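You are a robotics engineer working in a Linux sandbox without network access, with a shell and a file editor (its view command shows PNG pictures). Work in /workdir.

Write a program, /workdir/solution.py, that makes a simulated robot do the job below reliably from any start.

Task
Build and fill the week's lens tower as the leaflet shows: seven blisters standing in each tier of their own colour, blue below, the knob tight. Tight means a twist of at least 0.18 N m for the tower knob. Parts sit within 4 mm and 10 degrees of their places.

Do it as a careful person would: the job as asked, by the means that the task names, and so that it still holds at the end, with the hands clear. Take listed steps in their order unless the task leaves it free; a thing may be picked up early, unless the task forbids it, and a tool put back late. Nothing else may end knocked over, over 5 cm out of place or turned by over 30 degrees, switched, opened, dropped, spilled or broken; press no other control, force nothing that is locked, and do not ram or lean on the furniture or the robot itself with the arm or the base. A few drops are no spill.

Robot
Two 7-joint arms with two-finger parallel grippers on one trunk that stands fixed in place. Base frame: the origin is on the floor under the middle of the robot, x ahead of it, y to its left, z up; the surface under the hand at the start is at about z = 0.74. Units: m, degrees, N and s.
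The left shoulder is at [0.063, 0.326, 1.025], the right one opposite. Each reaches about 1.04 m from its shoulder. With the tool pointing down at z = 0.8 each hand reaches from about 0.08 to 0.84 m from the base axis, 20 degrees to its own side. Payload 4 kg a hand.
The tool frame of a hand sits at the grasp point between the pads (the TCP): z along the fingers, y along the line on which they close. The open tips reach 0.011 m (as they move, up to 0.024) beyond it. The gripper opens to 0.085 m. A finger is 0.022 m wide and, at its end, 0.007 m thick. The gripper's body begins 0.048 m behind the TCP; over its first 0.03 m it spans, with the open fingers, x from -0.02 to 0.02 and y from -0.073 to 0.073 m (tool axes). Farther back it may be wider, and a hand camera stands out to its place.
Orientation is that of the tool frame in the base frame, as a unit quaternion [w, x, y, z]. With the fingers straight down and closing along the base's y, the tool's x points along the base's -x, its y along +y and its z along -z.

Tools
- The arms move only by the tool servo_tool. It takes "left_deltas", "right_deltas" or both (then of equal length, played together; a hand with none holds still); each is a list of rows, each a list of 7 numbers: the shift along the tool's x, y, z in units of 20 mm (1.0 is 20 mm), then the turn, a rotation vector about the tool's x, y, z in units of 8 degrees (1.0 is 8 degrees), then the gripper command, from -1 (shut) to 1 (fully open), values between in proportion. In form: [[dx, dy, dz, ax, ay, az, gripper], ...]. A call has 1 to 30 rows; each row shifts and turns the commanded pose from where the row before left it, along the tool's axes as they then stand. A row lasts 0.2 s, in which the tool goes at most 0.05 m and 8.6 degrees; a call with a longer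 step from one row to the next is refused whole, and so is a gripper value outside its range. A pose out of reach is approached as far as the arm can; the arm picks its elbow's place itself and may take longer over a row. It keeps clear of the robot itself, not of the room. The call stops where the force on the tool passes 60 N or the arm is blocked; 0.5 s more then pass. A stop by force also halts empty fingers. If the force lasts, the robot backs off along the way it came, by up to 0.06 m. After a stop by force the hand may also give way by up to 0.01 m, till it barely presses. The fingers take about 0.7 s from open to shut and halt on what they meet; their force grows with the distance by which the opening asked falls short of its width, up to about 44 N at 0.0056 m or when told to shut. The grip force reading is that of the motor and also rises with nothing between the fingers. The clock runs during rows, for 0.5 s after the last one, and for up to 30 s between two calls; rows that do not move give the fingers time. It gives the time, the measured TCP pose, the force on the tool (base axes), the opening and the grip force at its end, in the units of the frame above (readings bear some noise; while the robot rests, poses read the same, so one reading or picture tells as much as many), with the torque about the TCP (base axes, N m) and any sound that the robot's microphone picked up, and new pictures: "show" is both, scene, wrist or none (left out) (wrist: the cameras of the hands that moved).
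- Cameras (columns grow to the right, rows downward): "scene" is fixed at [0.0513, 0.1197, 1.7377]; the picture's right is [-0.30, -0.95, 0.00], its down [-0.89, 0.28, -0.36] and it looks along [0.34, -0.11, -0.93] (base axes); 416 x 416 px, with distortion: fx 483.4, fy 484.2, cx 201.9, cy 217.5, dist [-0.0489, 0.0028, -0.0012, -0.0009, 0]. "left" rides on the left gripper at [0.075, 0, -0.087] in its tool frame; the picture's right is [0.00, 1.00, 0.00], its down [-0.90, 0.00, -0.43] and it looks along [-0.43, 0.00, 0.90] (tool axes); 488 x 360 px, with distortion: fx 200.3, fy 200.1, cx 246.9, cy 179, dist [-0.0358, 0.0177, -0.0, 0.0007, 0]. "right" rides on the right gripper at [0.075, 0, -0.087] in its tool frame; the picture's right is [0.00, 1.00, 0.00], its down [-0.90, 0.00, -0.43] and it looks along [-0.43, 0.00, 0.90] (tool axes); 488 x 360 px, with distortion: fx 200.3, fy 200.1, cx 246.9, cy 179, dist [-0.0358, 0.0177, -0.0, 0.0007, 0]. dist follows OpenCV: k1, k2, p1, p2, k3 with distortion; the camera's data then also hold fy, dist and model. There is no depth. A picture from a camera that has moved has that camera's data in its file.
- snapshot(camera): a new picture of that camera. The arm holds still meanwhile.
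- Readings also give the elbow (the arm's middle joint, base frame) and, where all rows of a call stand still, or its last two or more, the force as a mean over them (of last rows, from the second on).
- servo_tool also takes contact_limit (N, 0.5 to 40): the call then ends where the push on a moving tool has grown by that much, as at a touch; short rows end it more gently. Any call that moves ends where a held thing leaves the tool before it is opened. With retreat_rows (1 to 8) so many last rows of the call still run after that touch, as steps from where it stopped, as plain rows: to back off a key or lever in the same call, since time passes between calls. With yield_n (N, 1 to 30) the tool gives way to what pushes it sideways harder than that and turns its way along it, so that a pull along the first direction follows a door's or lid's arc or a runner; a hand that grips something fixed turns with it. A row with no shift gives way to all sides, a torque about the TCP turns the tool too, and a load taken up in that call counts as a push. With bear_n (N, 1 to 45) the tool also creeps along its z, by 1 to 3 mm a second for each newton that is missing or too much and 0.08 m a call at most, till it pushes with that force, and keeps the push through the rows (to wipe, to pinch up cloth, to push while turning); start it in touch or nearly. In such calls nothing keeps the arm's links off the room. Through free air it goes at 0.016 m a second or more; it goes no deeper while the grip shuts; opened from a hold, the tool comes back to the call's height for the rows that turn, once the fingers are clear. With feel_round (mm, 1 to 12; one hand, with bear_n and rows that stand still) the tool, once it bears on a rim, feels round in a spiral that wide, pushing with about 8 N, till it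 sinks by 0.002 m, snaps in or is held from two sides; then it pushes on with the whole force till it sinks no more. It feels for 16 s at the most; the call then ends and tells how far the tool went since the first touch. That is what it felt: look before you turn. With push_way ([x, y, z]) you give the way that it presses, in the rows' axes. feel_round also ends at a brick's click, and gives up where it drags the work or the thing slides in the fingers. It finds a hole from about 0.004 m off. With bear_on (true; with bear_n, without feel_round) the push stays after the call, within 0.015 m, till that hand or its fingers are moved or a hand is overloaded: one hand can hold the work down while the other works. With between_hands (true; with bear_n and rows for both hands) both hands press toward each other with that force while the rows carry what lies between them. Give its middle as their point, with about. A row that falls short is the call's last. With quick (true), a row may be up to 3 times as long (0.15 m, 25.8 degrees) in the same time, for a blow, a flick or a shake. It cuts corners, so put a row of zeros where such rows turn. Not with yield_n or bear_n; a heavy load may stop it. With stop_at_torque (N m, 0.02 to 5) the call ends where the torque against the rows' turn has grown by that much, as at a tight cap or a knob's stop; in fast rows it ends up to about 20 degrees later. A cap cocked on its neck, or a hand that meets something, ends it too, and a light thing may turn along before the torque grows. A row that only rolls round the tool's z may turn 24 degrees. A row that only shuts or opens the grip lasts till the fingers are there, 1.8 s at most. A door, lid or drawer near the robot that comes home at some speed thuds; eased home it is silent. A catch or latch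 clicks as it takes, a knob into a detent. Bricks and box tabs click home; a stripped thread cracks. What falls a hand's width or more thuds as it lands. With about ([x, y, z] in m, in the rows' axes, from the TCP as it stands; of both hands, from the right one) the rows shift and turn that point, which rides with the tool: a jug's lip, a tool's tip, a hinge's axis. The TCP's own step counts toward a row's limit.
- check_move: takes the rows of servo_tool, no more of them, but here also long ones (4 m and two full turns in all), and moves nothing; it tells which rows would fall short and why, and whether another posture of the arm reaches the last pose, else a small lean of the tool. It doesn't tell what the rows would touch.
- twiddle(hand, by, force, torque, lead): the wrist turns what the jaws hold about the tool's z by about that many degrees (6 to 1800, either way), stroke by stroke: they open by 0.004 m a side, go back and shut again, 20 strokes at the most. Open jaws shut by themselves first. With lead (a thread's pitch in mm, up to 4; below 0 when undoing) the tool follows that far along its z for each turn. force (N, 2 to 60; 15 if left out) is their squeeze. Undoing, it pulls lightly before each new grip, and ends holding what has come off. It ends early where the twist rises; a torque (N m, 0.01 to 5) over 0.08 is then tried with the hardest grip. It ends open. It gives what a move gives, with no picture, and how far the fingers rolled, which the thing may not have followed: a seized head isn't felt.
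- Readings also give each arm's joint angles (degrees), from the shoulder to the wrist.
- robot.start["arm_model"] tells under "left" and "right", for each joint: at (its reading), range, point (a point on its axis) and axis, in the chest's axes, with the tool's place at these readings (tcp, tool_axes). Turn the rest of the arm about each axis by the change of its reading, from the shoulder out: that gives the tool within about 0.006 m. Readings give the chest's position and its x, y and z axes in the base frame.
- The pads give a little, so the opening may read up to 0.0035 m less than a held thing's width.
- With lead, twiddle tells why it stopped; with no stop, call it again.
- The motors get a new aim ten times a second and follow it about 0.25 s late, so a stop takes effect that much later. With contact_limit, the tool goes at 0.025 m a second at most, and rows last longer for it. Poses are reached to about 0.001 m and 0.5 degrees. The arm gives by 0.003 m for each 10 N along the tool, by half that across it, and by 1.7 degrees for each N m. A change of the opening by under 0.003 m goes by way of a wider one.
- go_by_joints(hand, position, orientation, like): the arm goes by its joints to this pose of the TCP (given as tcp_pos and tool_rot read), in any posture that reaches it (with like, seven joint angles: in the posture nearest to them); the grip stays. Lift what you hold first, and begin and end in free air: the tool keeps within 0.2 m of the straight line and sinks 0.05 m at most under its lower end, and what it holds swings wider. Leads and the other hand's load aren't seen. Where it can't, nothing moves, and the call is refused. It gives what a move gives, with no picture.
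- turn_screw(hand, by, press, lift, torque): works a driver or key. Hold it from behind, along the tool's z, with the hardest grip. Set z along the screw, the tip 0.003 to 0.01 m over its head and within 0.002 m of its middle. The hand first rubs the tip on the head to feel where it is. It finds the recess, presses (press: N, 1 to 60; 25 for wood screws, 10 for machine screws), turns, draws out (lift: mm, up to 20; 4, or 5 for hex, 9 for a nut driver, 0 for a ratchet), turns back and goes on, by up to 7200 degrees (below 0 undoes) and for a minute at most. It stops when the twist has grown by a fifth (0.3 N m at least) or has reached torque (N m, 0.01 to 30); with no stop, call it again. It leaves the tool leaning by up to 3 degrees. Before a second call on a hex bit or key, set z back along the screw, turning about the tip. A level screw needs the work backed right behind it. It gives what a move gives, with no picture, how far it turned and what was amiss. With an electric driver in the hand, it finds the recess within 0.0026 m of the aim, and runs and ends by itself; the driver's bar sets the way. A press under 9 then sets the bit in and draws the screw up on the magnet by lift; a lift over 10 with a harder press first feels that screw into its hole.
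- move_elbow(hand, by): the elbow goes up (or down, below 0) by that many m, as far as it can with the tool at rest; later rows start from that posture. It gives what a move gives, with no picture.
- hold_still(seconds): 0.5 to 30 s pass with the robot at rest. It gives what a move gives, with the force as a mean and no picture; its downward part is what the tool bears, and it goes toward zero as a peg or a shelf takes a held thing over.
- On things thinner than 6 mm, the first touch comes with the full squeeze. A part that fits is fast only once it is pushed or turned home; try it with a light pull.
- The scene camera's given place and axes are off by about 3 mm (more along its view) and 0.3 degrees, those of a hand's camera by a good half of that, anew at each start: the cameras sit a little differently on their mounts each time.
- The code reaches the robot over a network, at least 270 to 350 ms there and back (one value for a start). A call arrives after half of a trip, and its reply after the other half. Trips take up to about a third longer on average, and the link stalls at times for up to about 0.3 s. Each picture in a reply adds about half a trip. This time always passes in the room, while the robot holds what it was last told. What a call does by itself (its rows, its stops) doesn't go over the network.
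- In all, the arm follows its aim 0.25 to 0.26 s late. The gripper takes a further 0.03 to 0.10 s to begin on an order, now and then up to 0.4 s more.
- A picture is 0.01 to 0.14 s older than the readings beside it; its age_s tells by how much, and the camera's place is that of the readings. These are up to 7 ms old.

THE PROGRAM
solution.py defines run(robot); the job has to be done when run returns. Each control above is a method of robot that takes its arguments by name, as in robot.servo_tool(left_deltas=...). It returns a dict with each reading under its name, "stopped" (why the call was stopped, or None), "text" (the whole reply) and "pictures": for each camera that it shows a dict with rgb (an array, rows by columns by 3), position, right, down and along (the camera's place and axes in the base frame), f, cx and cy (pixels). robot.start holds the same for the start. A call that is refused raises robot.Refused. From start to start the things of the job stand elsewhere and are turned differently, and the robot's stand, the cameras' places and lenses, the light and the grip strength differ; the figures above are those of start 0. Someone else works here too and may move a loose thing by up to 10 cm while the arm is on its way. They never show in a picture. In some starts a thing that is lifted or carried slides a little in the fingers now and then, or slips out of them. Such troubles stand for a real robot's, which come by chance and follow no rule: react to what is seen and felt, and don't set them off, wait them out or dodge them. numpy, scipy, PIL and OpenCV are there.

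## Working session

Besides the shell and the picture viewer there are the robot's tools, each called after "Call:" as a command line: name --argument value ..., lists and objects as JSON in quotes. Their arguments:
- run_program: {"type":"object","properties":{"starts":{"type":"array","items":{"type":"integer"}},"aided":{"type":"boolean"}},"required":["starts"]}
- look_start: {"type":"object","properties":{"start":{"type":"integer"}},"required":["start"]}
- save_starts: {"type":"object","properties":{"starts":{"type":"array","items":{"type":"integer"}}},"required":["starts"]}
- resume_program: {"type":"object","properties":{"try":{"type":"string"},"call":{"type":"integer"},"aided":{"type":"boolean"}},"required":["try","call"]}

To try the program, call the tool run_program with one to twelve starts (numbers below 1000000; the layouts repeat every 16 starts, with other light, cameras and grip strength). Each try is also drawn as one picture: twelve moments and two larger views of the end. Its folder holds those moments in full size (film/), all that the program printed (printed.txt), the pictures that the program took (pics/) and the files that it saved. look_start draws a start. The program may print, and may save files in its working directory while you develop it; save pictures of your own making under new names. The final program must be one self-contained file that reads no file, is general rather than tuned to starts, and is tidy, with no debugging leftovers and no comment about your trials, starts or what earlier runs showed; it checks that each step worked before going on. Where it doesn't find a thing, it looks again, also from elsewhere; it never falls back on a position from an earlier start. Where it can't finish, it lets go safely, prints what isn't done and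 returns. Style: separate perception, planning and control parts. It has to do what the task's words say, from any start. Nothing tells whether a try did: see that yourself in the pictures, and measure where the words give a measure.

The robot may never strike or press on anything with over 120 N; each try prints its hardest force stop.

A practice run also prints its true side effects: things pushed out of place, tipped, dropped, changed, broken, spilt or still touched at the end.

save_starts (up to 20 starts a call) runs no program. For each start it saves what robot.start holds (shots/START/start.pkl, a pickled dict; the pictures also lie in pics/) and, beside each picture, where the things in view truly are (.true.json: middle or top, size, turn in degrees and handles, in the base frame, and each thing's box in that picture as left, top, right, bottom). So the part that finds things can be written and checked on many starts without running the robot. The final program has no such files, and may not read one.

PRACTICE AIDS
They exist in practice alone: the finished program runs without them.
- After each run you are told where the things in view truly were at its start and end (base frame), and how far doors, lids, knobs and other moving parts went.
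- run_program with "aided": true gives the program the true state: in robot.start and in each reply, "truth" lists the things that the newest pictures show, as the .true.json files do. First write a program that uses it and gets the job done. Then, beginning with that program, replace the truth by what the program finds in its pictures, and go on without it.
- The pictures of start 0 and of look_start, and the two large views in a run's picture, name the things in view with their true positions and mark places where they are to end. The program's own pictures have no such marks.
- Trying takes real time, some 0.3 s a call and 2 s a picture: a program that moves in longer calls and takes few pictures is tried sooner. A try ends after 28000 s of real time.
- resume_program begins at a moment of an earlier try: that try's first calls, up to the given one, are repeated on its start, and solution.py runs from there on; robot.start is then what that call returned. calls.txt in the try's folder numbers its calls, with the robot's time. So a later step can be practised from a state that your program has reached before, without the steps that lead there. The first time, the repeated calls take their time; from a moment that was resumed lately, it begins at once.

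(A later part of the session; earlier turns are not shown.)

```bash
cd /workdir && cat src/g_job.py
```

```text
# ======================================================================================
# The job: looking
# ======================================================================================

MOST_SEARCHES = 70
SEARCH_PLACES = [np.array([x, y, MAT_TOP]) for x in (0.33, 0.52, 0.68) for y in (-0.38, -0.14, 0.14, 0.38)]


class Scout:
    """Moves the cameras about, and keeps the scene up to date with what they show."""

    def __init__(self, arms, scene):
        self.arms, self.scene, self.searches = arms, scene, 0

    def arm_at(self, position):
        return self.arms.make_way_for(self.arms.ranked(position)[0])

    def take_stock(self):
        scene, views = self.scene, []
        for arm in self.arms.both:
            arm.go_home()
            for x in (0.30, 0.50):
                self.arms.travel(arm, [look_pose((x, arm.side * 0.2, 1.12), 0, 0)])
                views.append(arm.look())
            self.arms.travel(arm, [arm.rest_pose()])
        scene.stack += self.round_parts('foot', FOOT, 'dark', 1, views)
        leaflet = find_leaflet(views, scene.foot.pose)
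        if leaflet is not None:
            scene.fixtures.append(Part('leaflet', LEAFLET, 'white', leaflet))
        for colour in ('purple', 'blue'):
            scene.loose += self.round_parts(colour + ' tier', TIER, colour, 1, views)
        for tier in list(scene.loose):
            arm = self.arm_at(place(tier.pose))
            views += self.calibrate(arm, tier, [view for view in views if view.mount is arm.mount])
            self.count_blisters(arm, tier, [view for view in views if view.mount is arm.mount])
        for kind in (('lid', LID, 'white', 1), ('spacer', SPACER, 'white', 2), ('knob', KNOB, 'dark', 1)):
            scene.loose += self.round_parts(*kind, views)
        scene.mat_points = [corner for part in scene.parts() for corner in part.solids()[0].corners()
                            if part.shape is not LEAFLET and tilt(part.pose) < 1 and part.pose[2, 3] > MAT_TOP - MM]
        for part in scene.parts(): note('stock', part.name, brief(part.pose)) if part.shape not in (RACK, BLISTER) else None  #D

    def round_parts(self, name, shape, colour, count, views):
        """Finds parts in the views, and looks from elsewhere for those that they do not show."""
        places, parts, latest = sorted(SEARCH_PLACES, key=lambda spot: -abs(spot[1])), [], views
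        while True:
            frames = find_round(shape, colour, latest, self.scene.parts() + parts, count - len(parts))
            parts += [Part(name, shape, colour, frame) for frame in frames]
            if len(parts) == count:
                return parts
            if not places:
                raise Trouble(f'no {name} is in sight')
            spot = places.pop(0)
            latest = [self.arms.look_at(self.arm_at(spot), spot, 0.33)]
            views += latest

    def count_blisters(self, arm, tier, views):
        """Notes the blisters of a tier's colour; those not in sight are left to be sought later."""
        name, racks = tier.colour + ' blister', place(tier.pose) - (0.15, 0, 0)
        for offset in ((0, 0, 0), (0.04, 0.05, 0), (-0.04, -0.05, 0), None):
            frames = find_blisters(tier.colour, views, self.scene.parts())
            if frames:
                racks = np.mean([place(frame) for frame in frames], 0)
            if len(frames) == DAYS or offset is None:
                break
            views.append(self.arms.look_at(arm, racks + offset, 0.23))
        links = [pose((place(a) + place(b)) / 2, a[:3, :3]) for a, b in combinations(frames, 2)
                 if apart(a, b) < 1.2 * RACK_PITCH]
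        self.scene.fixtures += [Part('rack', RACK, 'wood', frame) for frame in frames + links]
        for number in range(DAYS):
            part = Part(name, BLISTER, tier.colour, frames[number] if number < len(frames) else pose(racks))
            part.located = number < len(frames)
            self.scene.loose.append(part)

    def calibrate(self, arm, tier, overview=()):
        """Learns how the camera sits from views of a tier from all round; gives those views."""
        built_in, foot, views = tier in self.scene.stack, self.scene.foot, []
        arm.asked_opening = WIDE_OPEN
        for yaw, distance, lean in [(30, 0.27, 0), (110, 0.19, 0), (200, 0.27, -12), (290, 0.19, 0)] * 3:
            deck, yaws = place(tier.pose) + UP * TIER.deck, arm.side * (yaw + np.array([0, -20, 20]))
            self.arms.travel(arm, self.arms.view_poses(arm, deck, distance, 12, yaws, (lean, lean + 15))[:8])
            view, solids = arm.look(), FOOT.masks(foot.pose) if built_in else foot.solids()
            guess = search_shape(TIER, [tier.pose], [view], 6 * MM, solids=solids)[0][1]
            if fit_shape(TIER, guess, [view], (4 * MM, 4 * MM, 3 * MM, 2, 2, 3), solids).share < 0.6:
                views = []
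                self.find_tower(arm) if built_in else self.find_again(tier)
                self.arms.make_way_for(arm)
                continue
            views.append(view)
            if len(views) == 4:
                # The foot stands on the mat, and so tells whether a loose tier does too.
                if not built_in and fit_mount(FOOT, foot.pose, [*overview, *views]) is not None:
                    tier.pose = fit_resting(TIER, tier.pose, views, solids).pose
                frame = fit_mount(TIER, tier.pose, views, solids)
                note('mount', arm.name, arm.mount.error[:3] * 1e3, np.degrees(arm.mount.error[3:]), frame is not None and brief(frame))  #D
                if frame is not None:
                    if built_in:
                        self.note_tower(tier, frame)
                    tier.pose = tier.pose if built_in else frame
                    return views
                views = []
        raise Trouble(f'the views of the {tier.name} do not agree')

    def tower_mark(self):
        """The topmost wide part of the tower."""
        return [part for part in self.scene.stack if part.shape in (FOOT, TIER, LID)][-1]

    def note_tower(self, mark, frame):
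        self.scene.move_tower(frame)
        mark.pose = upright(place(mark.pose), heading(frame))

    def fit_tower(self, arm, view, mark, span=6 * MM):
        """Fits a wide part of the tower within `span` of where it was."""
        solids = self.scene.solids(without=mark) + FOOT.masks(self.scene.foot.pose) * (mark.shape is TIER)
        if arm.load:
            solids += arm.load.shape.solids(view.tool @ arm.hold)
        shape, open_slots = mark.appearance(), mark.shape is TIER and len(mark.filled) < DAYS
        yaws = [0] if not open_slots else (0, -3, 3) if span < 0.01 else range(-24, 25, 6)
        guess = search_shape(shape, [mark.pose @ turn('z', yaw) for yaw in yaws], [view], span, 1.5 * MM, solids)[0][1]
        doubt = (4 * MM, 4 * MM, 1e-5, 1e-3, 1e-3, 2 if open_slots else 1e-3)
        fit = fit_shape(shape, guess, [view], doubt, solids, (4, 2, 1.5))
        note('tower', mark.name, 'share %.2f n %d' % (fit.share, fit.count), 'moved', (place(fit.pose) - place(mark.pose))[:2] * 1e3, '%.1f' % wrap(heading(fit.pose) - heading(mark.pose)), 'load' * bool(arm.load))  #D
        return fit

    def measure_tower(self, arm, view):
        """Measures the tower near where it was, and tells whether the view shows it there."""
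        mark = self.tower_mark()
        fit = self.fit_tower(arm, view, mark)
        if fit.share < 0.62 or fit.count < 30:
            return False
        self.note_tower(mark, fit.pose)
        return True

    def tower_moved(self, arm, view):
        """Whether a view past the part in the hand shows that the foot has left its place."""
        fit = self.fit_tower(arm, view, self.scene.foot)
        return fit.count > 12 and (fit.share < 0.5 or apart(fit.pose, self.scene.foot.pose) > 4.5 * MM)

    def find_tower(self, arm):
        """Looks down on the tower, and follows it if it was moved."""
        mark, foot = self.tower_mark(), self.scene.foot
        for extra in (0, 0.06, 0.13):
            view = self.arms.look_at(arm, mark.middle(), 3.8 * mark.shape.radius + extra, 3)
            earlier = mark.pose
            if not self.measure_tower(arm, view):
                self.note_tower(mark, self.fit_tower(arm, view, mark, 0.11).pose)
                if not self.measure_tower(arm, view):
                    self.note_tower(mark, earlier)
                    continue
            if mark is foot:
                foot.pose = foot.pose @ turn('z', foot_heading([view], foot.pose))
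            elif apart(mark.pose, earlier) > 0.01:
                foot.pose = foot.pose @ turn('z', heading(mark.pose) - heading(earlier))
            return
        raise Trouble('the tower is out of sight')

    def find_again(self, part):
        """Seeks a part that is not where it should be: round its last place first, then all over."""
        part.located, last, views = False, part.middle(), []
        places = [last, last, *sorted(SEARCH_PLACES, key=lambda spot: np.linalg.norm(spot - last))]
        for _ in range(len(places)):
            spot, self.searches = places.pop(0), self.searches + 1
            if self.searches > MOST_SEARCHES:
                break
            on_tower = np.hypot(*(spot - place(self.scene.foot.pose))[:2]) < TIER.radius
            spot = np.r_[spot[:2], min(spot[2], self.scene.next_seat()[2, 3]) if on_tower else MAT_TOP + 0.015]
            views = self.arms.look_around(self.arm_at(spot), spot, views)
            found = self.identify(part, views, spot) if len(views) > 1 else None
            note('find again', part.name, spot * 1e3, len(views), found and (brief(found[0]), found[1]))  #D
            if found:
                part.pose, part.resting = found
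                if np.hypot(*(part.middle() - spot)[:2]) < (0.12 if part.resting else 0.06):
                    part.located = True
                    return
                places.insert(0, part.middle())
        raise Trouble(f'the {part.name} is nowhere to be seen')

    def identify(self, part, views, spot):
        return find_lost(part.shape, part.colour, views, self.scene.parts(without=part), spot)


# ======================================================================================
# The job: picking up and putting down
# ======================================================================================

class Handler:
    """Takes parts up, wherever and however they lie, and brings them into a grip that serves."""

    def __init__(self, arms, scene, scout):
        self.arms, self.scene, self.scout = arms, scene, scout

    def fetch(self, arm, part, grips):
        """Takes a part in a grip of rank 0; one that lies badly is put down better on the way."""
        for _ in range(8):
            just_seen = not (part.located and part.resting)
            if just_seen:
                self.scout.find_again(part)
            options = self.rank_grips(arm, part, grips)
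            if not options:
                print(f'there is no room to grip the {part.name}')
                self.draw_clear(self.scout.arm_at(part.middle()), part, grips)
                continue
            helper = self.arms.make_way_for(options[0][0])
            if self.pick_up(helper, part, [grip for other, grip in options if other is helper][:8], just_seen):
                if helper is arm and arm.grip.rank == 0:
                    return
                self.put_down(helper, grips, arm)
        raise Trouble(f'the {part.name} could not be picked up')

    def rank_grips(self, arm, part, grips):
        """The grips for which there is room, each with an arm to take it; the best first."""
        solids, options = [*self.scene.solids(without=part), floor_under(part)], []
        for grip in grips:
            tool = part.pose @ grip.pose
            from_above = tool[2, 2] < -0.35 and (abs(tool[2, 1]) < 0.8 or grip.tips)
            room = grip.room(part.pose, solids) if from_above else 0
            if room > 1.5 * MM:
                missed = sum(soft(np.abs(other - tool)[:3, :3].max(), 0.8, 0) for other in part.missed_grips
                             if apart(other, tool) < 0.02)
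                cost = 1.2 * grip.rank + abs(tool[2, 1]) + min(grip.lean(), 90) / 60 + 3 * soft(room, 8 * MM, 0)
                for helper in self.arms.both:
                    effort = helper.effort(tool) * (1 if grip.rank else 0.7) + 2.5 * (helper is not arm)
                    options.append((cost + missed + effort, (helper, grip)))
        return cheapest_first(options)

    def pick_up(self, arm, part, grips, just_seen):
        """Tries the first of the grips that is in reach, and tells whether the part is held."""
        views = []
        if part.resting and part.shape is not BLISTER:
            views.append(self.arms.look_at(arm, place(part.pose) + UP * part.shape.height))
        arm.asked_opening = grips[0].opening
        above = 0.04 if part.shape is BLISTER else 0.05
        waits = [pose(grip.retreat(part.pose) * above) @ part.pose @ grip.pose for grip in grips]
        grip = grips[self.arms.travel(arm, waits, [part.pose @ grip.pose for grip in grips])]
        frame = self.refit(part, [*views, arm.look()]) if part.resting else None
        if frame is None and not just_seen:
            part.located = False
            return False
        spin = pose()
        if frame is not None:
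            spun, part.pose = wrap(heading(frame) - heading(part.pose)), frame
            if part.shape is not BLISTER:
                spin = turn('z', -spun)
            elif abs(spun) > 30:
                return False
        target, out = part.pose @ spin @ grip.pose, grip.retreat(part.pose @ spin)
        note('grip', part.name, arm.name, 'rank', grip.rank, 'w %.0f lean %.0f' % (grip.width * 1e3, grip.lean()), brief(target))  #D
        arm.asked_opening = grip.opening
        arm.move(pose(out * (above - 5 * MM)) @ target)
        if arm.move(target, 4 * MM if part.resting else 2.5 * MM, contact_limit=4):
            note('touched', (place(arm.tool) - place(target)) * 1e3, arm.force)  #D
            if np.linalg.norm(place(arm.tool) - place(target)) > 4 * MM:
                return self.back_off(arm, part, out)
            arm.move(pose(out * 1.5 * MM) @ arm.tool)
        else:
            arm.settle(target, 0.7 * MM)
        arm.set_opening(0)
        error = place(inverse(arm.tool) @ target)
        note('closed %.1f' % (arm.opening * 1e3), arm.force, error * 1e3)  #D
        if not max(grip.width - 4.5 * MM, grip.width / 2) < arm.opening < grip.width + (12 if grip.tips else 2.5) * MM:
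            arm.set_opening(grip.opening)
            return self.back_off(arm, part, out)
        arm.load, arm.grip, arm.hold = part, grip, shift(error[0], 0, error[2]) @ inverse(spin @ grip.held)
        part.located = False
        self.lift(arm)
        return True

    def refit(self, part, views):
        if part.shape is BLISTER:
            return refit_blister(part.pose, views[-1])
        found = recognise_at(part.shape, place(part.pose), views, self.scene.solids(without=part))
< truncated lines 273-380 >
...stack_up('blue tier')),
                ('the blue blisters', self.fill_tier),
                ('the first spacer', lambda: self.stack_up('spacer')),
                ('the purple tier', lambda: self.stack_up('purple tier')),
                ('the purple blisters', self.fill_tier),
                ('the second spacer', lambda: self.stack_up('spacer')),
                ('the lid', lambda: self.stack_up('lid')),
                ('the knob', self.fit_knob)]

    # ---- the parts on the post ----

    def stack_up(self, name):
        part = min(self.scene.named(name), key=lambda part: min(apart(arm.tool, part.pose) for arm in self.arms.both))
        self.scene.add_to_stack(part, self.bring_to_post(part))

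    def bring_to_post(self, part):
        """Puts a round part on the post, and gives its pose as it is seen there."""
        scene = self.scene
        grips = round_grips(part.shape, scene.next_seat(), scene.foot.solids())
        for attempt in range(6):
            arm = self.arms.ranked(place(part.pose))[attempt == 4]
            try:
                if part.located and part.resting:
                    self.scout.find_tower(self.arms.make_way_for(arm))
                self.handler.fetch(arm, part, grips)
                self.thread(arm)
            except Trouble as trouble:
                print(trouble)
                self.handler.free_hands(grips)
            if not part.located and apart(part.pose, scene.foot.pose) < 0.03:
                frame = self.seen_on_post(self.arms.make_way_for(arm), part)
                if frame is not None:
                    return frame
        raise Trouble(f'the {part.name} is not on the post')

    def thread(self, arm):
        """Lowers the part in the hand down the post, and lets go."""
        scene, shape = self.scene, arm.load.shape
        start = scene.foot.pose[2, 3] + FOOT.stud_top - scene.next_seat()[2, 3]
        # A spacer is let go just before the fingers reach the blisters; the knob stays on its thread.
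        end = {SPACER: 4.5 * MM, KNOB: 7 * MM}.get(shape, 0)

        def seat(spin, height, aside=(0, 0)):
            return shift(*aside, height) @ scene.next_seat() @ turn('z', spin) @ inverse(arm.hold)

        solids, points = scene.solids(), hand_points(arm.opening)
        spins = sorted(np.arange(0, 360, DAY_ANGLE if shape is TIER else 15),
                       key=lambda spin: arm.effort(seat(spin, end)) + strain(seat(spin, start), arm.side)
                       + 10 * soft(clearance([seat(spin, end)], points, solids), 4 * MM, -10 * MM))[:10]
        spin = spins[self.arms.travel(arm, [seat(spin, start + 0.022) for spin in spins],
                                      [seat(spin, end) for spin in spins], (place(scene.foot.pose), 0.1))]
        view = arm.look()
        self.measure_hold(arm, view)
        if self.scout.tower_moved(arm, view):
            raise Trouble('the tower is not where it was')
        arm.settle(seat(spin, start + 0.012), 0.7 * MM)
        aside, twist, taper = np.zeros(2), 0, start - (FOOT.stud_top - FOOT.post_top) - 3 * MM
        for number, step in enumerate(FEELING_STEPS[2:] + FEELING_STEPS[2:10]):
            arm.move(seat(spin + twist, end - (shape is not SPACER) * 2 * MM, aside), 3 * MM, contact_limit=6)
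            offset = place(arm.tool) - place(seat(spin + twist, 0))
            note('lower', arm.load.name, offset * 1e3, 'F', arm.force, twist)  #D
            if offset[2] < end + {LID: 5 * MM, KNOB: 2 * MM}.get(shape, 7 * MM):
                arm.let_go(0.01)
                arm.rise(seat(spin, start + 0.035 - shape.height)[2, 3])
                return
            # On the post, the hand goes on from where the post pushes it; on its top, it feels round.
            aside = offset[:2] + arm.force[:2] * 0.3 * MM if offset[2] < taper else np.array(step) * 2 * MM
            twist = (0, 0, 4, -4)[number % 4] * (shape is TIER and offset[2] > taper - 0.012)
            arm.rise(arm.tool[2, 3] + 3 * MM * (offset[2] >= taper))
            arm.move(seat(spin + twist, offset[2] + 3 * MM, aside))
        raise Trouble(f'the {arm.load.name} does not go down the post')

    def measure_hold(self, arm, view):
        """Measures how the part sits in the hand; a small one is corrected only if it has slid."""
        shape, expected = arm.load.shape, view.tool @ arm.hold
        doubt = (2 * MM, 2 * MM, 1.5 * MM, 3, 3, 5 if shape is TIER else 1e-3)
        fits = [fit_shape(shape, shift(z=-slide) @ expected, [view], doubt) for slide in (0, 4 * MM, 8 * MM)]
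        fit = max(fits, key=lambda fit: fit.share + 0.1 * (fit is fits[0]))
        change = step_of(inverse(expected) @ fit.pose)
        note('hold', arm.load.name, np.round([f.share for f in fits], 2), change[:3] * 1e3, np.degrees(change[3:]))  #D
        if fit.share > 0.6 and (shape in (TIER, LID) or np.linalg.norm(change[:3]) > 2.5 * MM):
            arm.hold = inverse(view.tool) @ fit.pose

    def seen_on_post(self, arm, part):
        """The pose of a part that is seen, aslant, to sit on top of the stack; or None."""
        scene, shape = self.scene, part.appearance()
        highest = {KNOB: 11 * MM, SPACER: 6 * MM}.get(part.shape, 4 * MM)
        arm.asked_opening = WIDE_OPEN
        for distance, lean in ((0.17, 20), (0.22, 28), (0.19, 10)):
            view = self.arms.look_at(arm, place(scene.next_seat()) + UP * shape.height, distance, 12, (lean, lean + 10))
            if shape.radius < 0.03:
                self.scout.measure_tower(arm, view)
            seat = scene.next_seat()
            solids = [] if shape is KNOB else [*scene.solids(), *FOOT.masks(scene.foot.pose)]
            fit = fit_on_post(shape, shift(z=(highest - 4 * MM) / 2) @ seat, view, solids)
            rise = fit.pose[2, 3] - seat[2, 3]
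            note('on post', part.name, 'share %.2f n %d' % (fit.share, fit.count), (place(fit.pose) - place(seat)) * 1e3, '%.1f' % wrap(heading(fit.pose) - heading(seat), DAY_ANGLE))  #D
            if fit.share > 0.5 and -5 * MM < rise < highest:
                return upright((*fit.pose[:2, 3], seat[2, 3] + rise * (shape is KNOB)), heading(fit.pose))
        return None

    # ---- the blisters ----

    def fill_tier(self):
        scene, tier = self.scene, self.scene.stack[-1]
        lowest_tier = len(scene.stack) == 2
        if lowest_tier:
            for arm in sorted(self.arms.both, key=lambda arm: -apart(arm.tool, tier.pose)):
                self.scout.calibrate(self.arms.make_way_for(arm), tier)
        grips = blister_grips(8 if lowest_tier else 0)
        arm, failures = None, 0
        while len(tier.filled) < DAYS:
            day, part = len(tier.filled), scene.named(tier.colour + ' blister')[0]
            try:
                arm = arm or self.look_into_slot(tier, day, part, grips[0])[0]
                self.handler.fetch(arm, part, grips)
                self.insert(arm, tier, day)
            except Trouble as trouble:
                print(trouble)
                self.handler.free_hands(grips)
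                if not isinstance(trouble, Slipped):
                    scene.loose.append(scene.loose.pop(scene.loose.index(part)))
            arm = None
            if not part.located and apart(part.pose, tier.pose @ TIER.seat(day)) < 0.03:
                arm = self.confirm_blister(tier, day, part, grips[0])
            failures += arm is None
            if failures > 12:
                raise Trouble(f'{DAYS - len(tier.filled)} {tier.colour} blisters are not in the tier')

    def look_into_slot(self, tier, day, part, grip):
        """Measures the tower from over a slot, with an arm that can fill it; gives arm and view."""
        def seat(height):
            return shift(z=height) @ tier.pose @ TIER.seat(day) @ grip.pose

        for arm in self.arms.ranked(place(part.pose), [seat(0.03)]):
            self.arms.make_way_for(arm).asked_opening = 0.04
            try:
                for sure in (False, True):
                    self.arms.travel(arm, [seat(SLOT_DEPTH + 0.045)], [seat(0)])
                    view = arm.look()
                    if self.scout.measure_tower(arm, view) or sure:
                        return arm, view
                    self.scout.find_tower(arm)
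            except Trouble as trouble:
                print(trouble)
        raise Trouble(f'a slot of the {tier.name} is out of reach')

    def confirm_blister(self, tier, day, part, grip):
        """Looks for a blister in its slot from over the next one; if it is there, gives the arm."""
        following = next((other for other in self.scene.named(part.name) if other is not part), None)
        tier.filled.append(day)
        arm, view = self.look_into_slot(tier, day + 1, following or tier, grip)
        contrasts = [label_contrast(view, tier.pose @ TIER.seat(other), tier.colour) for other in (day, day + 1)]
        note('label', day, np.round(contrasts, 2).tolist())  #D
        if contrasts[0] < 0.45:
            tier.filled.pop()
            return None
        self.scene.loose.remove(part)
        return arm

    def insert(self, arm, tier, day):
        """Brings the blister in the hand in from the side, feels it into its slot and lets go."""
        def seat(height, aside=(0, 0)):
            return tier.pose @ TIER.seat(day) @ shift(*aside, height) @ inverse(arm.hold)

        hover, deck = SLOT_DEPTH + 0.016, SLOT_DEPTH
        for sure in (False, True):
            if sure:
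                self.scout.find_tower(arm)
            beside, above = seat(hover + 2 * MM, (0.055, 0)), seat(hover + 0.035)
            waits = [above] if strain(beside, arm.side) > strain(above, arm.side) + 1.5 else [beside, above]
            self.arms.travel(arm, waits, [seat(0)] * 2, (place(tier.pose), 0.095))
            if sure or not self.scout.tower_moved(arm, arm.look()):
                break
        arm.move(seat(hover), 0.015)
        for step in FEELING_STEPS:
            aside = np.array(step) * 0.9 * MM
            if not arm.move(seat(deck + 2 * MM, aside), 2.5 * MM, contact_limit=2.5):
                arm.settle(seat(deck + 2 * MM, aside), 0.4 * MM)
            stopped = arm.move(seat(0.5 * MM, aside), 1.5 * MM, contact_limit=3)
            height = arm.tool[2, 3] - seat(0)[2, 3]
            note('insert', day, bool(stopped), place(inverse(tier.pose @ TIER.seat(day)) @ arm.tool @ arm.hold) * 1e3, 'F', arm.force)  #D
            if height < SLOT_DEPTH - 3 * MM:
                break
            deck = max(SLOT_DEPTH, height)
            arm.rise(arm.tool[2, 3] + 3 * MM)
        else:
            raise Trouble(f'the {arm.load.name} does not go into its slot')
        self.square_tier(arm, tier)
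        arm.let_go(0.012)
        arm.rise(arm.tool[2, 3] + 0.025)
        if height > 2.5 * MM:
            self.press_home(arm, tier.pose @ TIER.seat(day) @ arm.grip.pose)

    def square_tier(self, arm, tier):
        """A tier has play on the post. The blister in the hand turns it back to face the day labels."""
        astray = wrap(heading(tier.pose) - heading(self.scene.foot.pose), DAY_ANGLE)
        if 3 < abs(astray) < 10:
            before = inverse(tier.pose) @ arm.tool
            arm.move(tier.pose @ turn('z', -astray) @ before, MM, contact_limit=3)
            was, now = (carry(frame, (0, 0, 0))[:2] @ (1, 1j) for frame in (before, inverse(tier.pose) @ arm.tool))
            tier.pose = tier.pose @ turn('z', 0.8 * np.angle(now / was, deg=True))
            note('square', '%.1f by %.1f' % (astray, np.angle(now / was, deg=True)), arm.force)  #D

    def press_home(self, arm, gripping):
        """Pushes a blister to the floor of its slot with the shut fingers."""
        touching = shift(z=BLISTER.height - BLISTER.rail_height - 4 * MM) @ gripping
        arm.asked_opening = 0
        arm.move(shift(z=0.02) @ touching)
        arm.move(shift(z=-MM) @ touching, 1.5 * MM, contact_limit=4)
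        note('pressed', (place(arm.tool) - place(touching)) * 1e3, arm.force)  #D
        arm.rise(arm.tool[2, 3] + 0.02)

    # ---- the knob ----

    def fit_knob(self):
        knob, = self.scene.named('knob')
        for _ in range(4):
            knob.pose = self.bring_to_post(knob)
            try:
                if self.tighten(knob):
                    return self.scene.add_to_stack(knob, knob.pose)
            except Trouble as trouble:
                print(trouble)
        raise Trouble('the knob is not tight')

    def tighten(self, knob):
        """Screws the knob down. True when the twist is reached with the knob down on the lid."""
        seat = self.scene.next_seat()
        arm = self.arms.make_way_for(min(self.arms.both, key=lambda arm: strain(
            seat @ turn('z', arm.side * 120) @ pinch(0, 0, 0), arm.side)))
        grip = pinch(2 * KNOB.radius, 4 * MM, 0)
        for _ in range(4):
            arm.asked_opening = 2 * KNOB.radius + 0.014
            tools = sorted((upright(place(knob.pose), yaw) @ grip for yaw in range(0, 360, 30)), key=arm.effort)
            self.arms.travel(arm, [shift(z=0.04) @ tool for tool in tools], tools)
            fit = fit_on_post(KNOB, knob.pose, arm.look(), [])
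            note('knob', '%.2f' % fit.share, brief(fit.pose))  #D
            centre, height, tight = fit.pose[:2, 3], knob.pose[2, 3], False
            for _ in range(6):
                target = upright((*centre, height), heading(arm.tool)) @ grip
                if arm.move(target, 4 * MM, contact_limit=4):
                    break
                arm.settle(target, 0.5 * MM)
                rolled, tight = arm.twist(720, TIGHT)
                note('twist', rolled, tight, brief(arm.tool))  #D
                height = max(seat[2, 3], height - KNOB.pitch * rolled / 360)
                if tight and rolled < 30:
                    break
            else:
                tight = False
            arm.rise(arm.tool[2, 3] + 0.05)
            arm.go_home()
            frame = self.seen_on_post(arm, knob)
            if frame is None:
                return False
            knob.pose = frame
            if tight and frame[2, 3] < seat[2, 3] + 3.5 * MM:
                return True
        return False

    def finish(self):
        """Puts down whatever is still held, and takes the hands away."""
        try:
            self.handler.free_hands([])
            for arm in self.arms.both:
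                if apart(arm.tool, arm.rest_pose()) > 0.02:
                    self.arms.travel(arm, [arm.rest_pose()])
        except Trouble as trouble:
            print(trouble)


def run(robot):
    builder = Builder(robot)
    steps = builder.steps()
    try:
        while steps:
            steps[0][1]()
            steps.pop(0)
    except (Trouble, robot.Refused) as trouble:
        print(f'Stopped: {trouble}. Not done: {", ".join(name for name, _ in steps)}.')
    builder.finish()
    if not steps:
        print('The tower is built and filled, and the knob is tight.')
```

```bash
cd /workdir && sed -n 270,385p src/g_job.py
```

```text
        if part.shape is BLISTER:
            return refit_blister(part.pose, views[-1])
        found = recognise_at(part.shape, place(part.pose), views, self.scene.solids(without=part))
        return found[1].pose if found and min(found[1].shares) > 0.45 else None

    def back_off(self, arm, part, out):
        part.missed_grips.append(arm.tool)
        arm.move(pose(out * 0.05) @ arm.tool)
        part.located = False
        return False

    def draw_clear(self, arm, part, grips):
        """Rests the shut fingers on a part, and slides it to where it has more room."""
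        solids, points = self.scene.solids(without=part), hand_points(0)
        way = way_out(part, grips, solids)
        rooms = [(clearance([pose(way * share + UP * 4 * MM) @ tool for share in (0, 0.5, 1)], points, solids), tool)
                 for tool in pressing_poses(part)]
        tools = cheapest_first((arm.effort(tool) + (180 - tilt(tool)) / 60 + 3 * soft(room, 8 * MM, 0), tool)
                               for room, tool in rooms if room > 2 * MM)[:8]
        arm.asked_opening = 0
        tool = tools[self.arms.travel(arm, [shift(z=0.045) @ tool for tool in tools], tools)]
        arm.move(shift(z=0.012) @ tool)
        part.located = False
        if arm.move(shift(z=-6 * MM) @ tool, 2 * MM, contact_limit=3):
            arm.follow([arm.tool] * 3 + between(arm.tool, arm.yaw, pose(way) @ arm.tool, arm.yaw, 6 * MM), bear_n=4)
            part.pose = pose(way) @ part.pose
        note('drawn', way * 1e3, brief(tool), brief(arm.tool), arm.force, part.middle() * 1e3)  #D
        arm.rise(arm.tool[2, 3] + 0.05)

    def lift(self, arm):
        """Raises the part in the hand over the racks, and off the post if it is on it."""
        frame, foot = arm.tool @ arm.hold, self.scene.foot.pose
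        lowest = carry(frame, skin_points(arm.load.shape))[:, 2].min()
        on_post = arm.load.shape is not BLISTER and apart(frame, foot) < 0.02
        clear = foot[2, 3] + FOOT.stud_top + 0.02 if on_post else max(RACK_FLOOR + 0.062, min(lowest + 0.03, 0.9))
        arm.rise(arm.tool[2, 3] + clear - lowest, 0.012)

    def put_down(self, arm, grips, next_arm):
        """Sets the part in the hand on a free spot, as upright as the grip allows, and well turned."""
        part, grip = arm.load, arm.grip
        frames = self.rank_places(arm, grips, next_arm)
        tools = [frame @ inverse(arm.hold) for frame in frames]
        number = self.arms.travel(arm, [shift(z=0.03) @ tool for tool in tools], tools)
        arm.move(shift(z=0.015) @ tools[number])
        stopped = arm.move(shift(z=-(12 if grip.tips else 3) * MM) @ tools[number], 1.5 * MM, contact_limit=2.5)
        note('put down', part.name, grip.rank < 2, brief(frames[number]), bool(stopped), (place(arm.tool) - place(tools[number])) * 1e3, arm.force)  #D
        arm.let_go(grip.opening - grip.width)
        part.pose, part.located, part.resting = frames[number], True, grip.rank < 2
        part.put_down_at.append(part.pose)
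        arm.move(pose(grip.retreat(part.pose) * 0.05) @ arm.tool, 0.012)

    def rank_places(self, arm, grips, next_arm):
        """Poses on free spots for the part in the hand; first those from which it is taken best."""
        part, shape, grip = arm.load, arm.load.shape, arm.grip
        centred = grip.laid @ shift(z=-shape.height / 2)
        centred = shift(z=MAT_TOP - carry(centred, skin_points(shape))[:, 2].min()) @ centred
        solids, points = [*self.scene.solids(), floor_at(MAT_TOP)], hand_points(grip.opening)
        better = [other for other in grips if other.rank == (grip.rank >= 2) and not grip.tips]

        def cost(frame):
            onward = [(strain(frame @ other.pose, next_arm.side), other) for other in better
                      if (frame @ other.pose)[2, 2] < -0.6 and abs((frame @ other.pose)[2, 1]) < 0.3]
            onward = [strain(frame @ other.pose, next_arm.side) + 3 * soft(other.room(frame, solids), 8 * MM, 0)
                      for other in cheapest_first(onward)[:3]]
            repeats = sum(apart(frame, earlier) < 0.06 and (inverse(earlier) @ frame)[:3, :3].trace() > 2.2
                          for earlier in part.put_down_at)
            return arm.effort(frame @ inverse(arm.hold)) + min(onward, default=0) + 2 * repeats

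        options = []
        for number, spot in enumerate(self.scene.free_spots(size_of(shape), place(arm.tool))):
            frames = [upright((*spot, 0), yaw) @ centred for yaw in range(0, 360, 30)]
            costs = [(cost(frame) + 0.012 * number, frame) for frame in frames
                     if clearance([frame @ inverse(arm.hold)], points[points[:, 2] < 0], solids) > 6 * MM]
            options += sorted(costs, key=lambda option: option[0])[:4]
        return cheapest_first(options)

    def free_hands(self, grips):
        """After a step went wrong: puts down what a hand still holds, and raises the hands."""
        for arm in self.arms.both:
            try:
                if arm.load:
                    self.lift(arm)
                    self.put_down(arm, grips, arm)
            except Slipped:
                pass
            if not arm.load:
                arm.rise(min(arm.tool[2, 3] + 0.04, 1.0))


# ======================================================================================
# The job: building
# ======================================================================================

TIGHT = 0.26
SLOT_DEPTH = TIER.deck - TIER.slot_floor
FEELING_STEPS = [(0, 0), (0, 0), (0, 1), (0, -1), (1, 0), (-1, 0), (1, 1), (-1, -1), (-1, 1), (1, -1),
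                 (0, 2), (0, -2), (2, 0), (-2, 0)]


class Builder:
    """The leaflet's steps. Each is checked, and done again where it did not work."""

    def __init__(self, robot):
        self.scene = Scene()
        self.arms = Arms(robot, self.scene)
        self.scout = Scout(self.arms, self.scene)
        self.handler = Handler(self.arms, self.scene, self.scout)

    def steps(self):
        return [('finding the parts', self.scout.take_stock),
                ('the blue tier', lambda: self.stack_up('blue tier')),
                ('the blue blisters', self.fill_tier),
                ('the first spacer', lambda: self.stack_up('spacer')),
                ('the purple tier', lambda: self.stack_up('purple tier')),
                ('the purple blisters', self.fill_tier),
                ('the second spacer', lambda: self.stack_up('spacer')),
```

```bash
cd /workdir && cat src/d_stray.py
```

```text
# ======================================================================================
# Perception: finding a part that has fallen, however it lies
# ======================================================================================

BODY, LABEL, EITHER = range(3)


def covered(view, solids, margin=2):
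    """1 in the pixels on which the solids stand."""
    mask = np.zeros(view.rgb.shape[:2], np.uint8)
    for solid in solids:
        points = solid.corners()
        if view.depth(points).min() < 0.02:
            points = np.vstack([points, solid.skin(0.01)[0]])
        points = points[view.depth(points) >= 0.02]
        if len(points):
            cv2.fillConvexPoly(mask, cv2.convexHull(np.round(view.project(points)).astype(np.int32)), 1)
    return cv2.dilate(mask, np.ones((2 * margin + 1,) * 2, np.uint8)).astype(np.float32)


class Evidence:
    """How far each pixel of a view speaks for the body or the label of a missing part."""

    def __init__(self, view, shape, colour, others):
        def mask(parts, margin):
            return covered(view, [solid for part in parts for solid in part.solids()], margin)

        label = view.colours['label']
        known_grey = mask([other for other in others if other.shape not in (TIER, RACK)], 2)
        if colour == 'white':
            body, known_body = cv2.morphologyEx(label, cv2.MORPH_OPEN, np.ones((5, 5))), known_grey
        else:
            body = view.colours['grey' if colour == 'dark' else colour]
            known_body = mask([other for other in others if other.colour == colour or other.shape is LEAFLET], 3)
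        if shape in (KNOB, SPACER):
            large_surfaces = cv2.dilate(cv2.erode(body, np.ones((45, 45))), np.ones((61, 61)))
            known_body = np.maximum(known_body, large_surfaces)
        new_body, new_label = body * (1 - known_body), label * (1 - known_grey) * (colour in TIER_TINTS)
        for_body, for_label = new_body - 0.6 * (1 - body), new_label - 0.15 * (1 - label) - 0.6 * body
        self.view = view
        self.sharp = np.dstack([for_body, for_label, np.maximum(for_body, for_label)]) * view.open_sight[..., None]
        self.blurred = cv2.GaussianBlur(self.sharp, (0, 0), 2)
        beside_body = np.maximum(cv2.dilate(new_body, np.ones((15, 15))), known_body)
        self.hint = np.maximum(np.maximum(for_body, for_label * beside_body), 0) * view.open_sight


def surface(shape):
    """Points on a part's outside, their normals times their areas, and what each looks like."""
    solids = shape.solids(pose())
    spacing = 3.5 * MM if size_of(shape) < 0.04 else 9 * MM
    points, normals = (np.vstack(field) for field in zip(*(solid.skin(spacing) for solid in solids)))
    outside = np.all([solid.distance(points + unit(normals) * 0.1 * MM) > 0 for solid in solids], 0)
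    points, normals = points[outside], normals[outside]
    kinds = np.full(len(points), BODY)
    if isinstance(shape, Blister):
        front = normals[:, 1] < 0
        kinds[front & (np.abs(points[:, 0]) < 7 * MM)] = EITHER
        kinds[front & (points[:, 2] < shape.rail_height)] = LABEL
    return points - UP * shape.height / 2, normals, kinds


def size_of(shape):
    return shape.height / 2 if isinstance(shape, Blister) else shape.radius


def support_for(skin, middles, evidence, sharp=True):
    """For each pose of a part's middle: the evidence on its silhouettes, and their area."""
    points, normals, kinds = skin
    axes = middles[:, :3, :3].astype(np.float32)
    placed = points.astype(np.float32) @ axes.transpose(0, 2, 1) + middles[:, None, :3, 3].astype(np.float32)
    total, area = np.zeros(len(middles)), np.zeros(len(middles))
    for item in evidence:
        sight = np.einsum('nij,ni->nj', axes, unit(item.view.eye - middles[:, :3, 3]))
        weight = np.maximum(sight @ normals.T, 0)
        facing = np.nonzero(weight)
        pixels = np.zeros((*weight.shape, 2), np.float32)
        pixels[facing] = item.view.project(placed[facing])
        values = item.view.at(pixels, item.sharp if sharp else item.blurred)[:, np.arange(len(kinds)), kinds]
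        total += (weight * values).sum(1)
        area += weight.sum(1)
    sunk = np.maximum(TABLE_TOP - placed[..., 2].min(1), 0)
    on_its_head = soft(-middles[:, 2, 2], 0.7, 0.9) * (kinds != BODY).any()
    return total - area * (sunk / 0.02 + 0.3 * on_its_head), area


def likely_spots(shape, evidence, others, near, span, most=3):
    """The points near a place, just over some support, at which the views show something unexplained."""
    size = size_of(shape)
    steps = np.arange(-span, span, size / 5)
    grid = np.array(list(product(near[0] + steps, near[1] + steps, np.arange(MAT_TOP, 0.93, size / 4))))
    votes, counts = np.zeros(len(grid)), np.zeros(len(grid))
    for item in evidence:
        view = item.view
        blur = 0.4 * size * view.focal[0] / np.linalg.norm(view.eye - (*near[:2], MAT_TOP))
        pixels = view.project(grid).reshape(len(steps), -1, 2)
        seen = view.at(pixels, view.open_sight).ravel()
        votes += seen * np.sqrt(view.at(pixels, cv2.GaussianBlur(item.hint, (0, 0), blur)).ravel())
        counts += seen
    votes /= np.maximum(counts, min(len(evidence), 2.5))
    grid, votes = grid[votes > 0.2], votes[votes > 0.2]
    gap = grid[:, 2] - TABLE_TOP - 4 * MM
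    for other in others:
        for solid in other.solids():
            distance = solid.distance(grid)
            gap = np.minimum(gap, np.where((distance > 0) & (other.shape is LEAFLET), 1, distance))
    votes *= (gap > 0) * soft(gap, size + 0.016, size + 6 * MM)
    spots = []
    while len(spots) < most and votes.max(initial=0) > 0.22:
        spots.append(grid[votes.argmax()])
        votes[np.linalg.norm(grid - spots[-1], axis=1) < 1.3 * size] = 0
    return spots


def dome_contrast(middle, views):
    """Above 0 where the back of a blister is rougher at its dome than at its top, as it should be."""
    patch = np.array(list(product(np.arange(-10, 11), [-1.6], np.arange(6, 20)))) * MM
    contrast = 0.0
    for view in views:
        facing = max(unit(view.eye - place(middle)) @ middle[:3, 1] - 0.3, 0)
        dome, top = (np.log(view.at(view.project(carry(middle, patch * (1, 1, end)))[None]) @ LIGHT + 0.05).std()
                     for end in (-1, 1))
        contrast += facing * (dome - top) / (dome + top + 1e-6)
    return contrast


def climb(skin, middles, evidence, size, random, first_stage=0):
    """Improves each pose by trial, in ever smaller steps, and drops the worse ones on the way."""
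    for keep, reach, sharp in ((48, 1.0, False), (24, 0.6, False), (12, 0.35, True), (6, 0.15, True))[first_stage:]:
        middles = middles[:keep]
        for _ in range(3):
            steps = random.normal(size=(len(middles), 1200 // keep, 6)) * reach * np.repeat([0.13 * size, 0.17], 3)
            steps[:, 0] = 0
            tries = (middles[:, None] @ nudges(steps.reshape(-1, 6)).reshape(*steps.shape[:2], 4, 4))
            scores = support_for(skin, tries.reshape(-1, 4, 4), evidence, sharp)[0].reshape(steps.shape[:2])
            middles = tries[np.arange(len(tries)), scores.argmax(1)][np.argsort(-scores.max(1))]
    return middles[0]


def rough_pose(shape, evidence, spot):
    """The pose near a spot whose silhouettes cover most of the evidence."""
    skin, size, random = surface(shape), size_of(shape), np.random.default_rng(0)
    middles = np.tile(np.eye(4), (5000, 1, 1))
    middles[:, :3, :3] = Rotation.from_quat(random.normal(size=(len(middles), 4))).as_matrix()
    middles[:, :3, 3] = spot + random.normal(size=(len(middles), 3)) * size / 4
    scores = support_for(skin, middles, evidence, sharp=False)[0]
    best = climb(skin, middles[np.argsort(-scores)], evidence, size, random)
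    if shape is BLISTER and best[2, 2] < 0.7 and dome_contrast(best, [item.view for item in evidence]) < -0.2:
        best = climb(skin, (best @ turn('y', 180))[None], evidence, size, random, 2)
    return best @ shift(z=-shape.height / 2)


def agreement(shape, frame, evidence):
    """From -0.6 to 1: how well the colours on a part's silhouettes suit it."""
    (total,), (area,) = support_for(surface(shape), (frame @ shift(z=shape.height / 2))[None], evidence)
    return total / area


def squared_up(frame, shape, within):
    """The pose turned about its middle so that its steepest axis is plumb, if it nearly is."""
    axis = frame[:3, np.abs(frame[2, :3]).argmax()]
    axis = axis * np.sign(axis[2])
    if axis[2] < np.cos(np.radians(within)):
        return frame
    middle = pose(carry(frame, UP * shape.height / 2))
    swing = unit(np.cross(axis, UP)) * np.arccos(min(axis[2], 1))
    return middle @ nudge(np.r_[0, 0, 0, swing]) @ inverse(middle) @ frame


def standing_blister(spot, views, solids, racks):
    """The fit of a blister that stands near a spot: in or on a rack, or on the mat or the table."""
    to_rack = min([apart(rack.pose, pose(spot)) for rack in racks], default=0.016)
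    levels = [RACK_FLOOR, RACK_TOP] * bool(to_rack < 0.02) + [MAT_TOP, TABLE_TOP] * bool(to_rack > 0.012)
    guesses = [upright((*spot[:2], level), yaw) for level, yaw in product(levels, range(0, 360, 15))]
    guesses = [guess for _, guess in search_shape(SUNK_BLISTER, guesses, views, 9 * MM, solids=solids)[:3]]
    return max((fit_level(SUNK_BLISTER, guess, views, solids) for guess in guesses), key=lambda fit: fit.share)


def fallen_blister(spot, evidence, views, solids, racks):
    """Gives the pose of a blister at a spot, and whether it stands upright; or None."""
    standing = standing_blister(spot, views, solids, racks)
    note('standing? %.2f %.2f' % (standing.share, agreement(BLISTER, standing.pose, evidence)), standing.count, brief(standing.pose))  #D
    stands = (standing.count > 80 and agreement(BLISTER, standing.pose, evidence) > 0.6 - 1.2 * standing.share
              and all(solid.distance(carry(standing.pose, UP * 0.02)) > 0 for solid in solids))
    if stands and standing.share > 0.75:
        return standing.pose, True
    rough = rough_pose(BLISTER, evidence, spot)
    fit = fit_shape(BLISTER, rough, views, (2.3 * MM, 2.3 * MM, 2.3 * MM, 5, 5, 5), solids, (3, 2, 1.5))
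    colours = agreement(BLISTER, rough, evidence)
    note('fallen? %.2f share %.2f' % (colours, fit.share), brief(rough), brief(fit.pose))  #D
    if stands and standing.share > max(0.55, fit.share - 0.1):
        return standing.pose, True
    if colours < 0.15 or fit.share < 0.25 or colours + fit.share < 0.75:
        return None
    return squared_up(fit.pose if fit.share > 0.45 else rough, BLISTER, 5), False


def hole_contrast(frame, views):
    """Above 0 where the views show a hole in the knob's underside, and below 0 where it is plain."""
    hole = np.vstack([spokes(8) * radius for radius in (1.5 * MM, 3 * MM)])
    face = np.vstack([spokes(16) * radius for radius in (8 * MM, 11 * MM)])
    contrast = 0.0
    for view in views:
        facing = max(unit(place(frame) - view.eye) @ frame[:3, 2] - 0.2, 0)
        inner, outer = (view.at(view.project(carry(frame, points))[None])[0] @ LIGHT for points in (hole, face))
        contrast += facing * (1 - np.percentile(inner, 25) / max(np.median(outer), 0.01) - 0.17)
    return contrast


def fit_either_way_up(shape, frame, views, solids):
    """The better fit of a round part that fills that disc, with its top up or down."""
    fits = []
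    for guess in (frame, turned_over(frame, shape)):
        if shape is TIER and guess[2, 2] > 0:
            guess = search_shape(TIER, [guess @ turn('z', yaw) for yaw in np.arange(0, DAY_ANGLE, 4)],
                                 views, 4 * MM, solids=solids)[0][1]
        doubt = (*[0.1 * shape.radius] * 3, 5, 5, 5 if shape is TIER else 1e-3)
        fits.append(fit_shape(shape, guess, views, doubt, solids, (6, 4, 2, 1.5)))
    note('either way', [('%.2f' % fit.share, fit.count, brief(fit.pose)) for fit in fits])  #D
    best = max(fits, key=lambda fit: fit.share + (1 if shape is SPACER else 0.05) * fit.pose[2, 2])
    if shape is KNOB:
        note('hole', [round(hole_contrast(f, views), 3) for f in (best.pose, turned_over(best.pose, KNOB))])  #D
        best.pose = max(best.pose, turned_over(best.pose, KNOB), key=lambda way: hole_contrast(way, views))
    return best


def fallen_round(shape, rough, evidence, views, solids):
    """Gives the share of the edges of a round part near `rough` that fit, and its pose."""
    fit = fit_either_way_up(shape, rough, views, solids)
    note('fallen? %.2f share %.2f' % (agreement(shape, fit.pose, evidence), fit.share), brief(rough), brief(fit.pose))  #D
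    plausible = fit.count >= 40 and agreement(shape, fit.pose, evidence) > max(0.8 - fit.share, 0.05)
    return fit.share * plausible, fit.pose


def find_lost(shape, colour, views, others, near):
    """Gives the pose of a part near a place, however it lies, and whether it stands as it should; or None."""
    solids = [solid for other in others if other.shape is not RACK for solid in other.solids()]
    evidence = [Evidence(view, shape, colour, others) for view in views]
    spots = likely_spots(shape, evidence, others, near, 0.13)
    if shape is BLISTER:
        racks = [other for other in others if other.shape is RACK]
        return next(filter(None, (fallen_blister(spot, evidence, views, solids, racks) for spot in spots)), None)
    share, frame = 0, None
    for rough in chain(find_round(shape, colour, views, others), (rough_pose(shape, evidence, spot) for spot in spots)):
        share, frame = max((share, frame), fallen_round(shape, rough, evidence, views, solids), key=lambda fit: fit[0])
        if share > 0.75:
            break
    if share < 0.58:
        return None
    if tilt(frame) < 30 and frame[2, 3] < MAT_TOP + 4 * MM:
        return fit_resting(shape, frame, views, solids).pose, True
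    return squared_up(frame, shape, 4), False
```

```bash
cd /workdir && cat dev/build.py && python dev/build.py final && wc -l solution.py && awk 'length>120' solution.py | wc -l && python -m pyflakes solution.py 2>&1 | head; sed -n 1,40p solution.py; grep -n "note(\|truth\|#D" solution.py | head
```

```text
import glob,sys,re
s=''.join(open(f).read() for f in sorted(glob.glob('/workdir/src/*.py')))
if len(sys.argv)>1 and sys.argv[1]=='final':
    s=''.join(l for l in s.splitlines(True) if not l.rstrip().endswith('#D'))
else:
    s+=open('/workdir/dev/hook.py').read()
    for f in sys.argv[1:]: s+=open(f).read()
compile(s,'solution.py','exec')
open('/workdir/solution.py','w').write(s); print(len(s.splitlines()),'lines')
2371 lines
2371 solution.py
0
python3.13: No module named pyflakes
"""Builds and fills the week's lens tower with two arms and their hand cameras.

The file has five parts: geometry, perception, planning, control and the job itself.
Lengths are in metres and angles in degrees. A pose is a 4 x 4 matrix in the base frame;
the pose of a part has its origin in the middle of the part's underside, with z up.
"""
from functools import cached_property
from itertools import chain, combinations, product

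import cv2
import numpy as np
from scipy import ndimage
from scipy.spatial.transform import Rotation

MM = 0.001

# ======================================================================================
# Geometry
# ======================================================================================

UP = np.array([0.0, 0.0, 1.0])


def pose(position=(0, 0, 0), rotation=None):
    matrix = np.eye(4)
    matrix[:3, 3] = position
    if rotation is not None:
        matrix[:3, :3] = rotation
    return matrix


def shift(x=0.0, y=0.0, z=0.0):
    return pose((x, y, z))


def turn(axis, degrees):
    return pose(rotation=Rotation.from_euler(axis, degrees, degrees=True).as_matrix())


def nudge(step):
```

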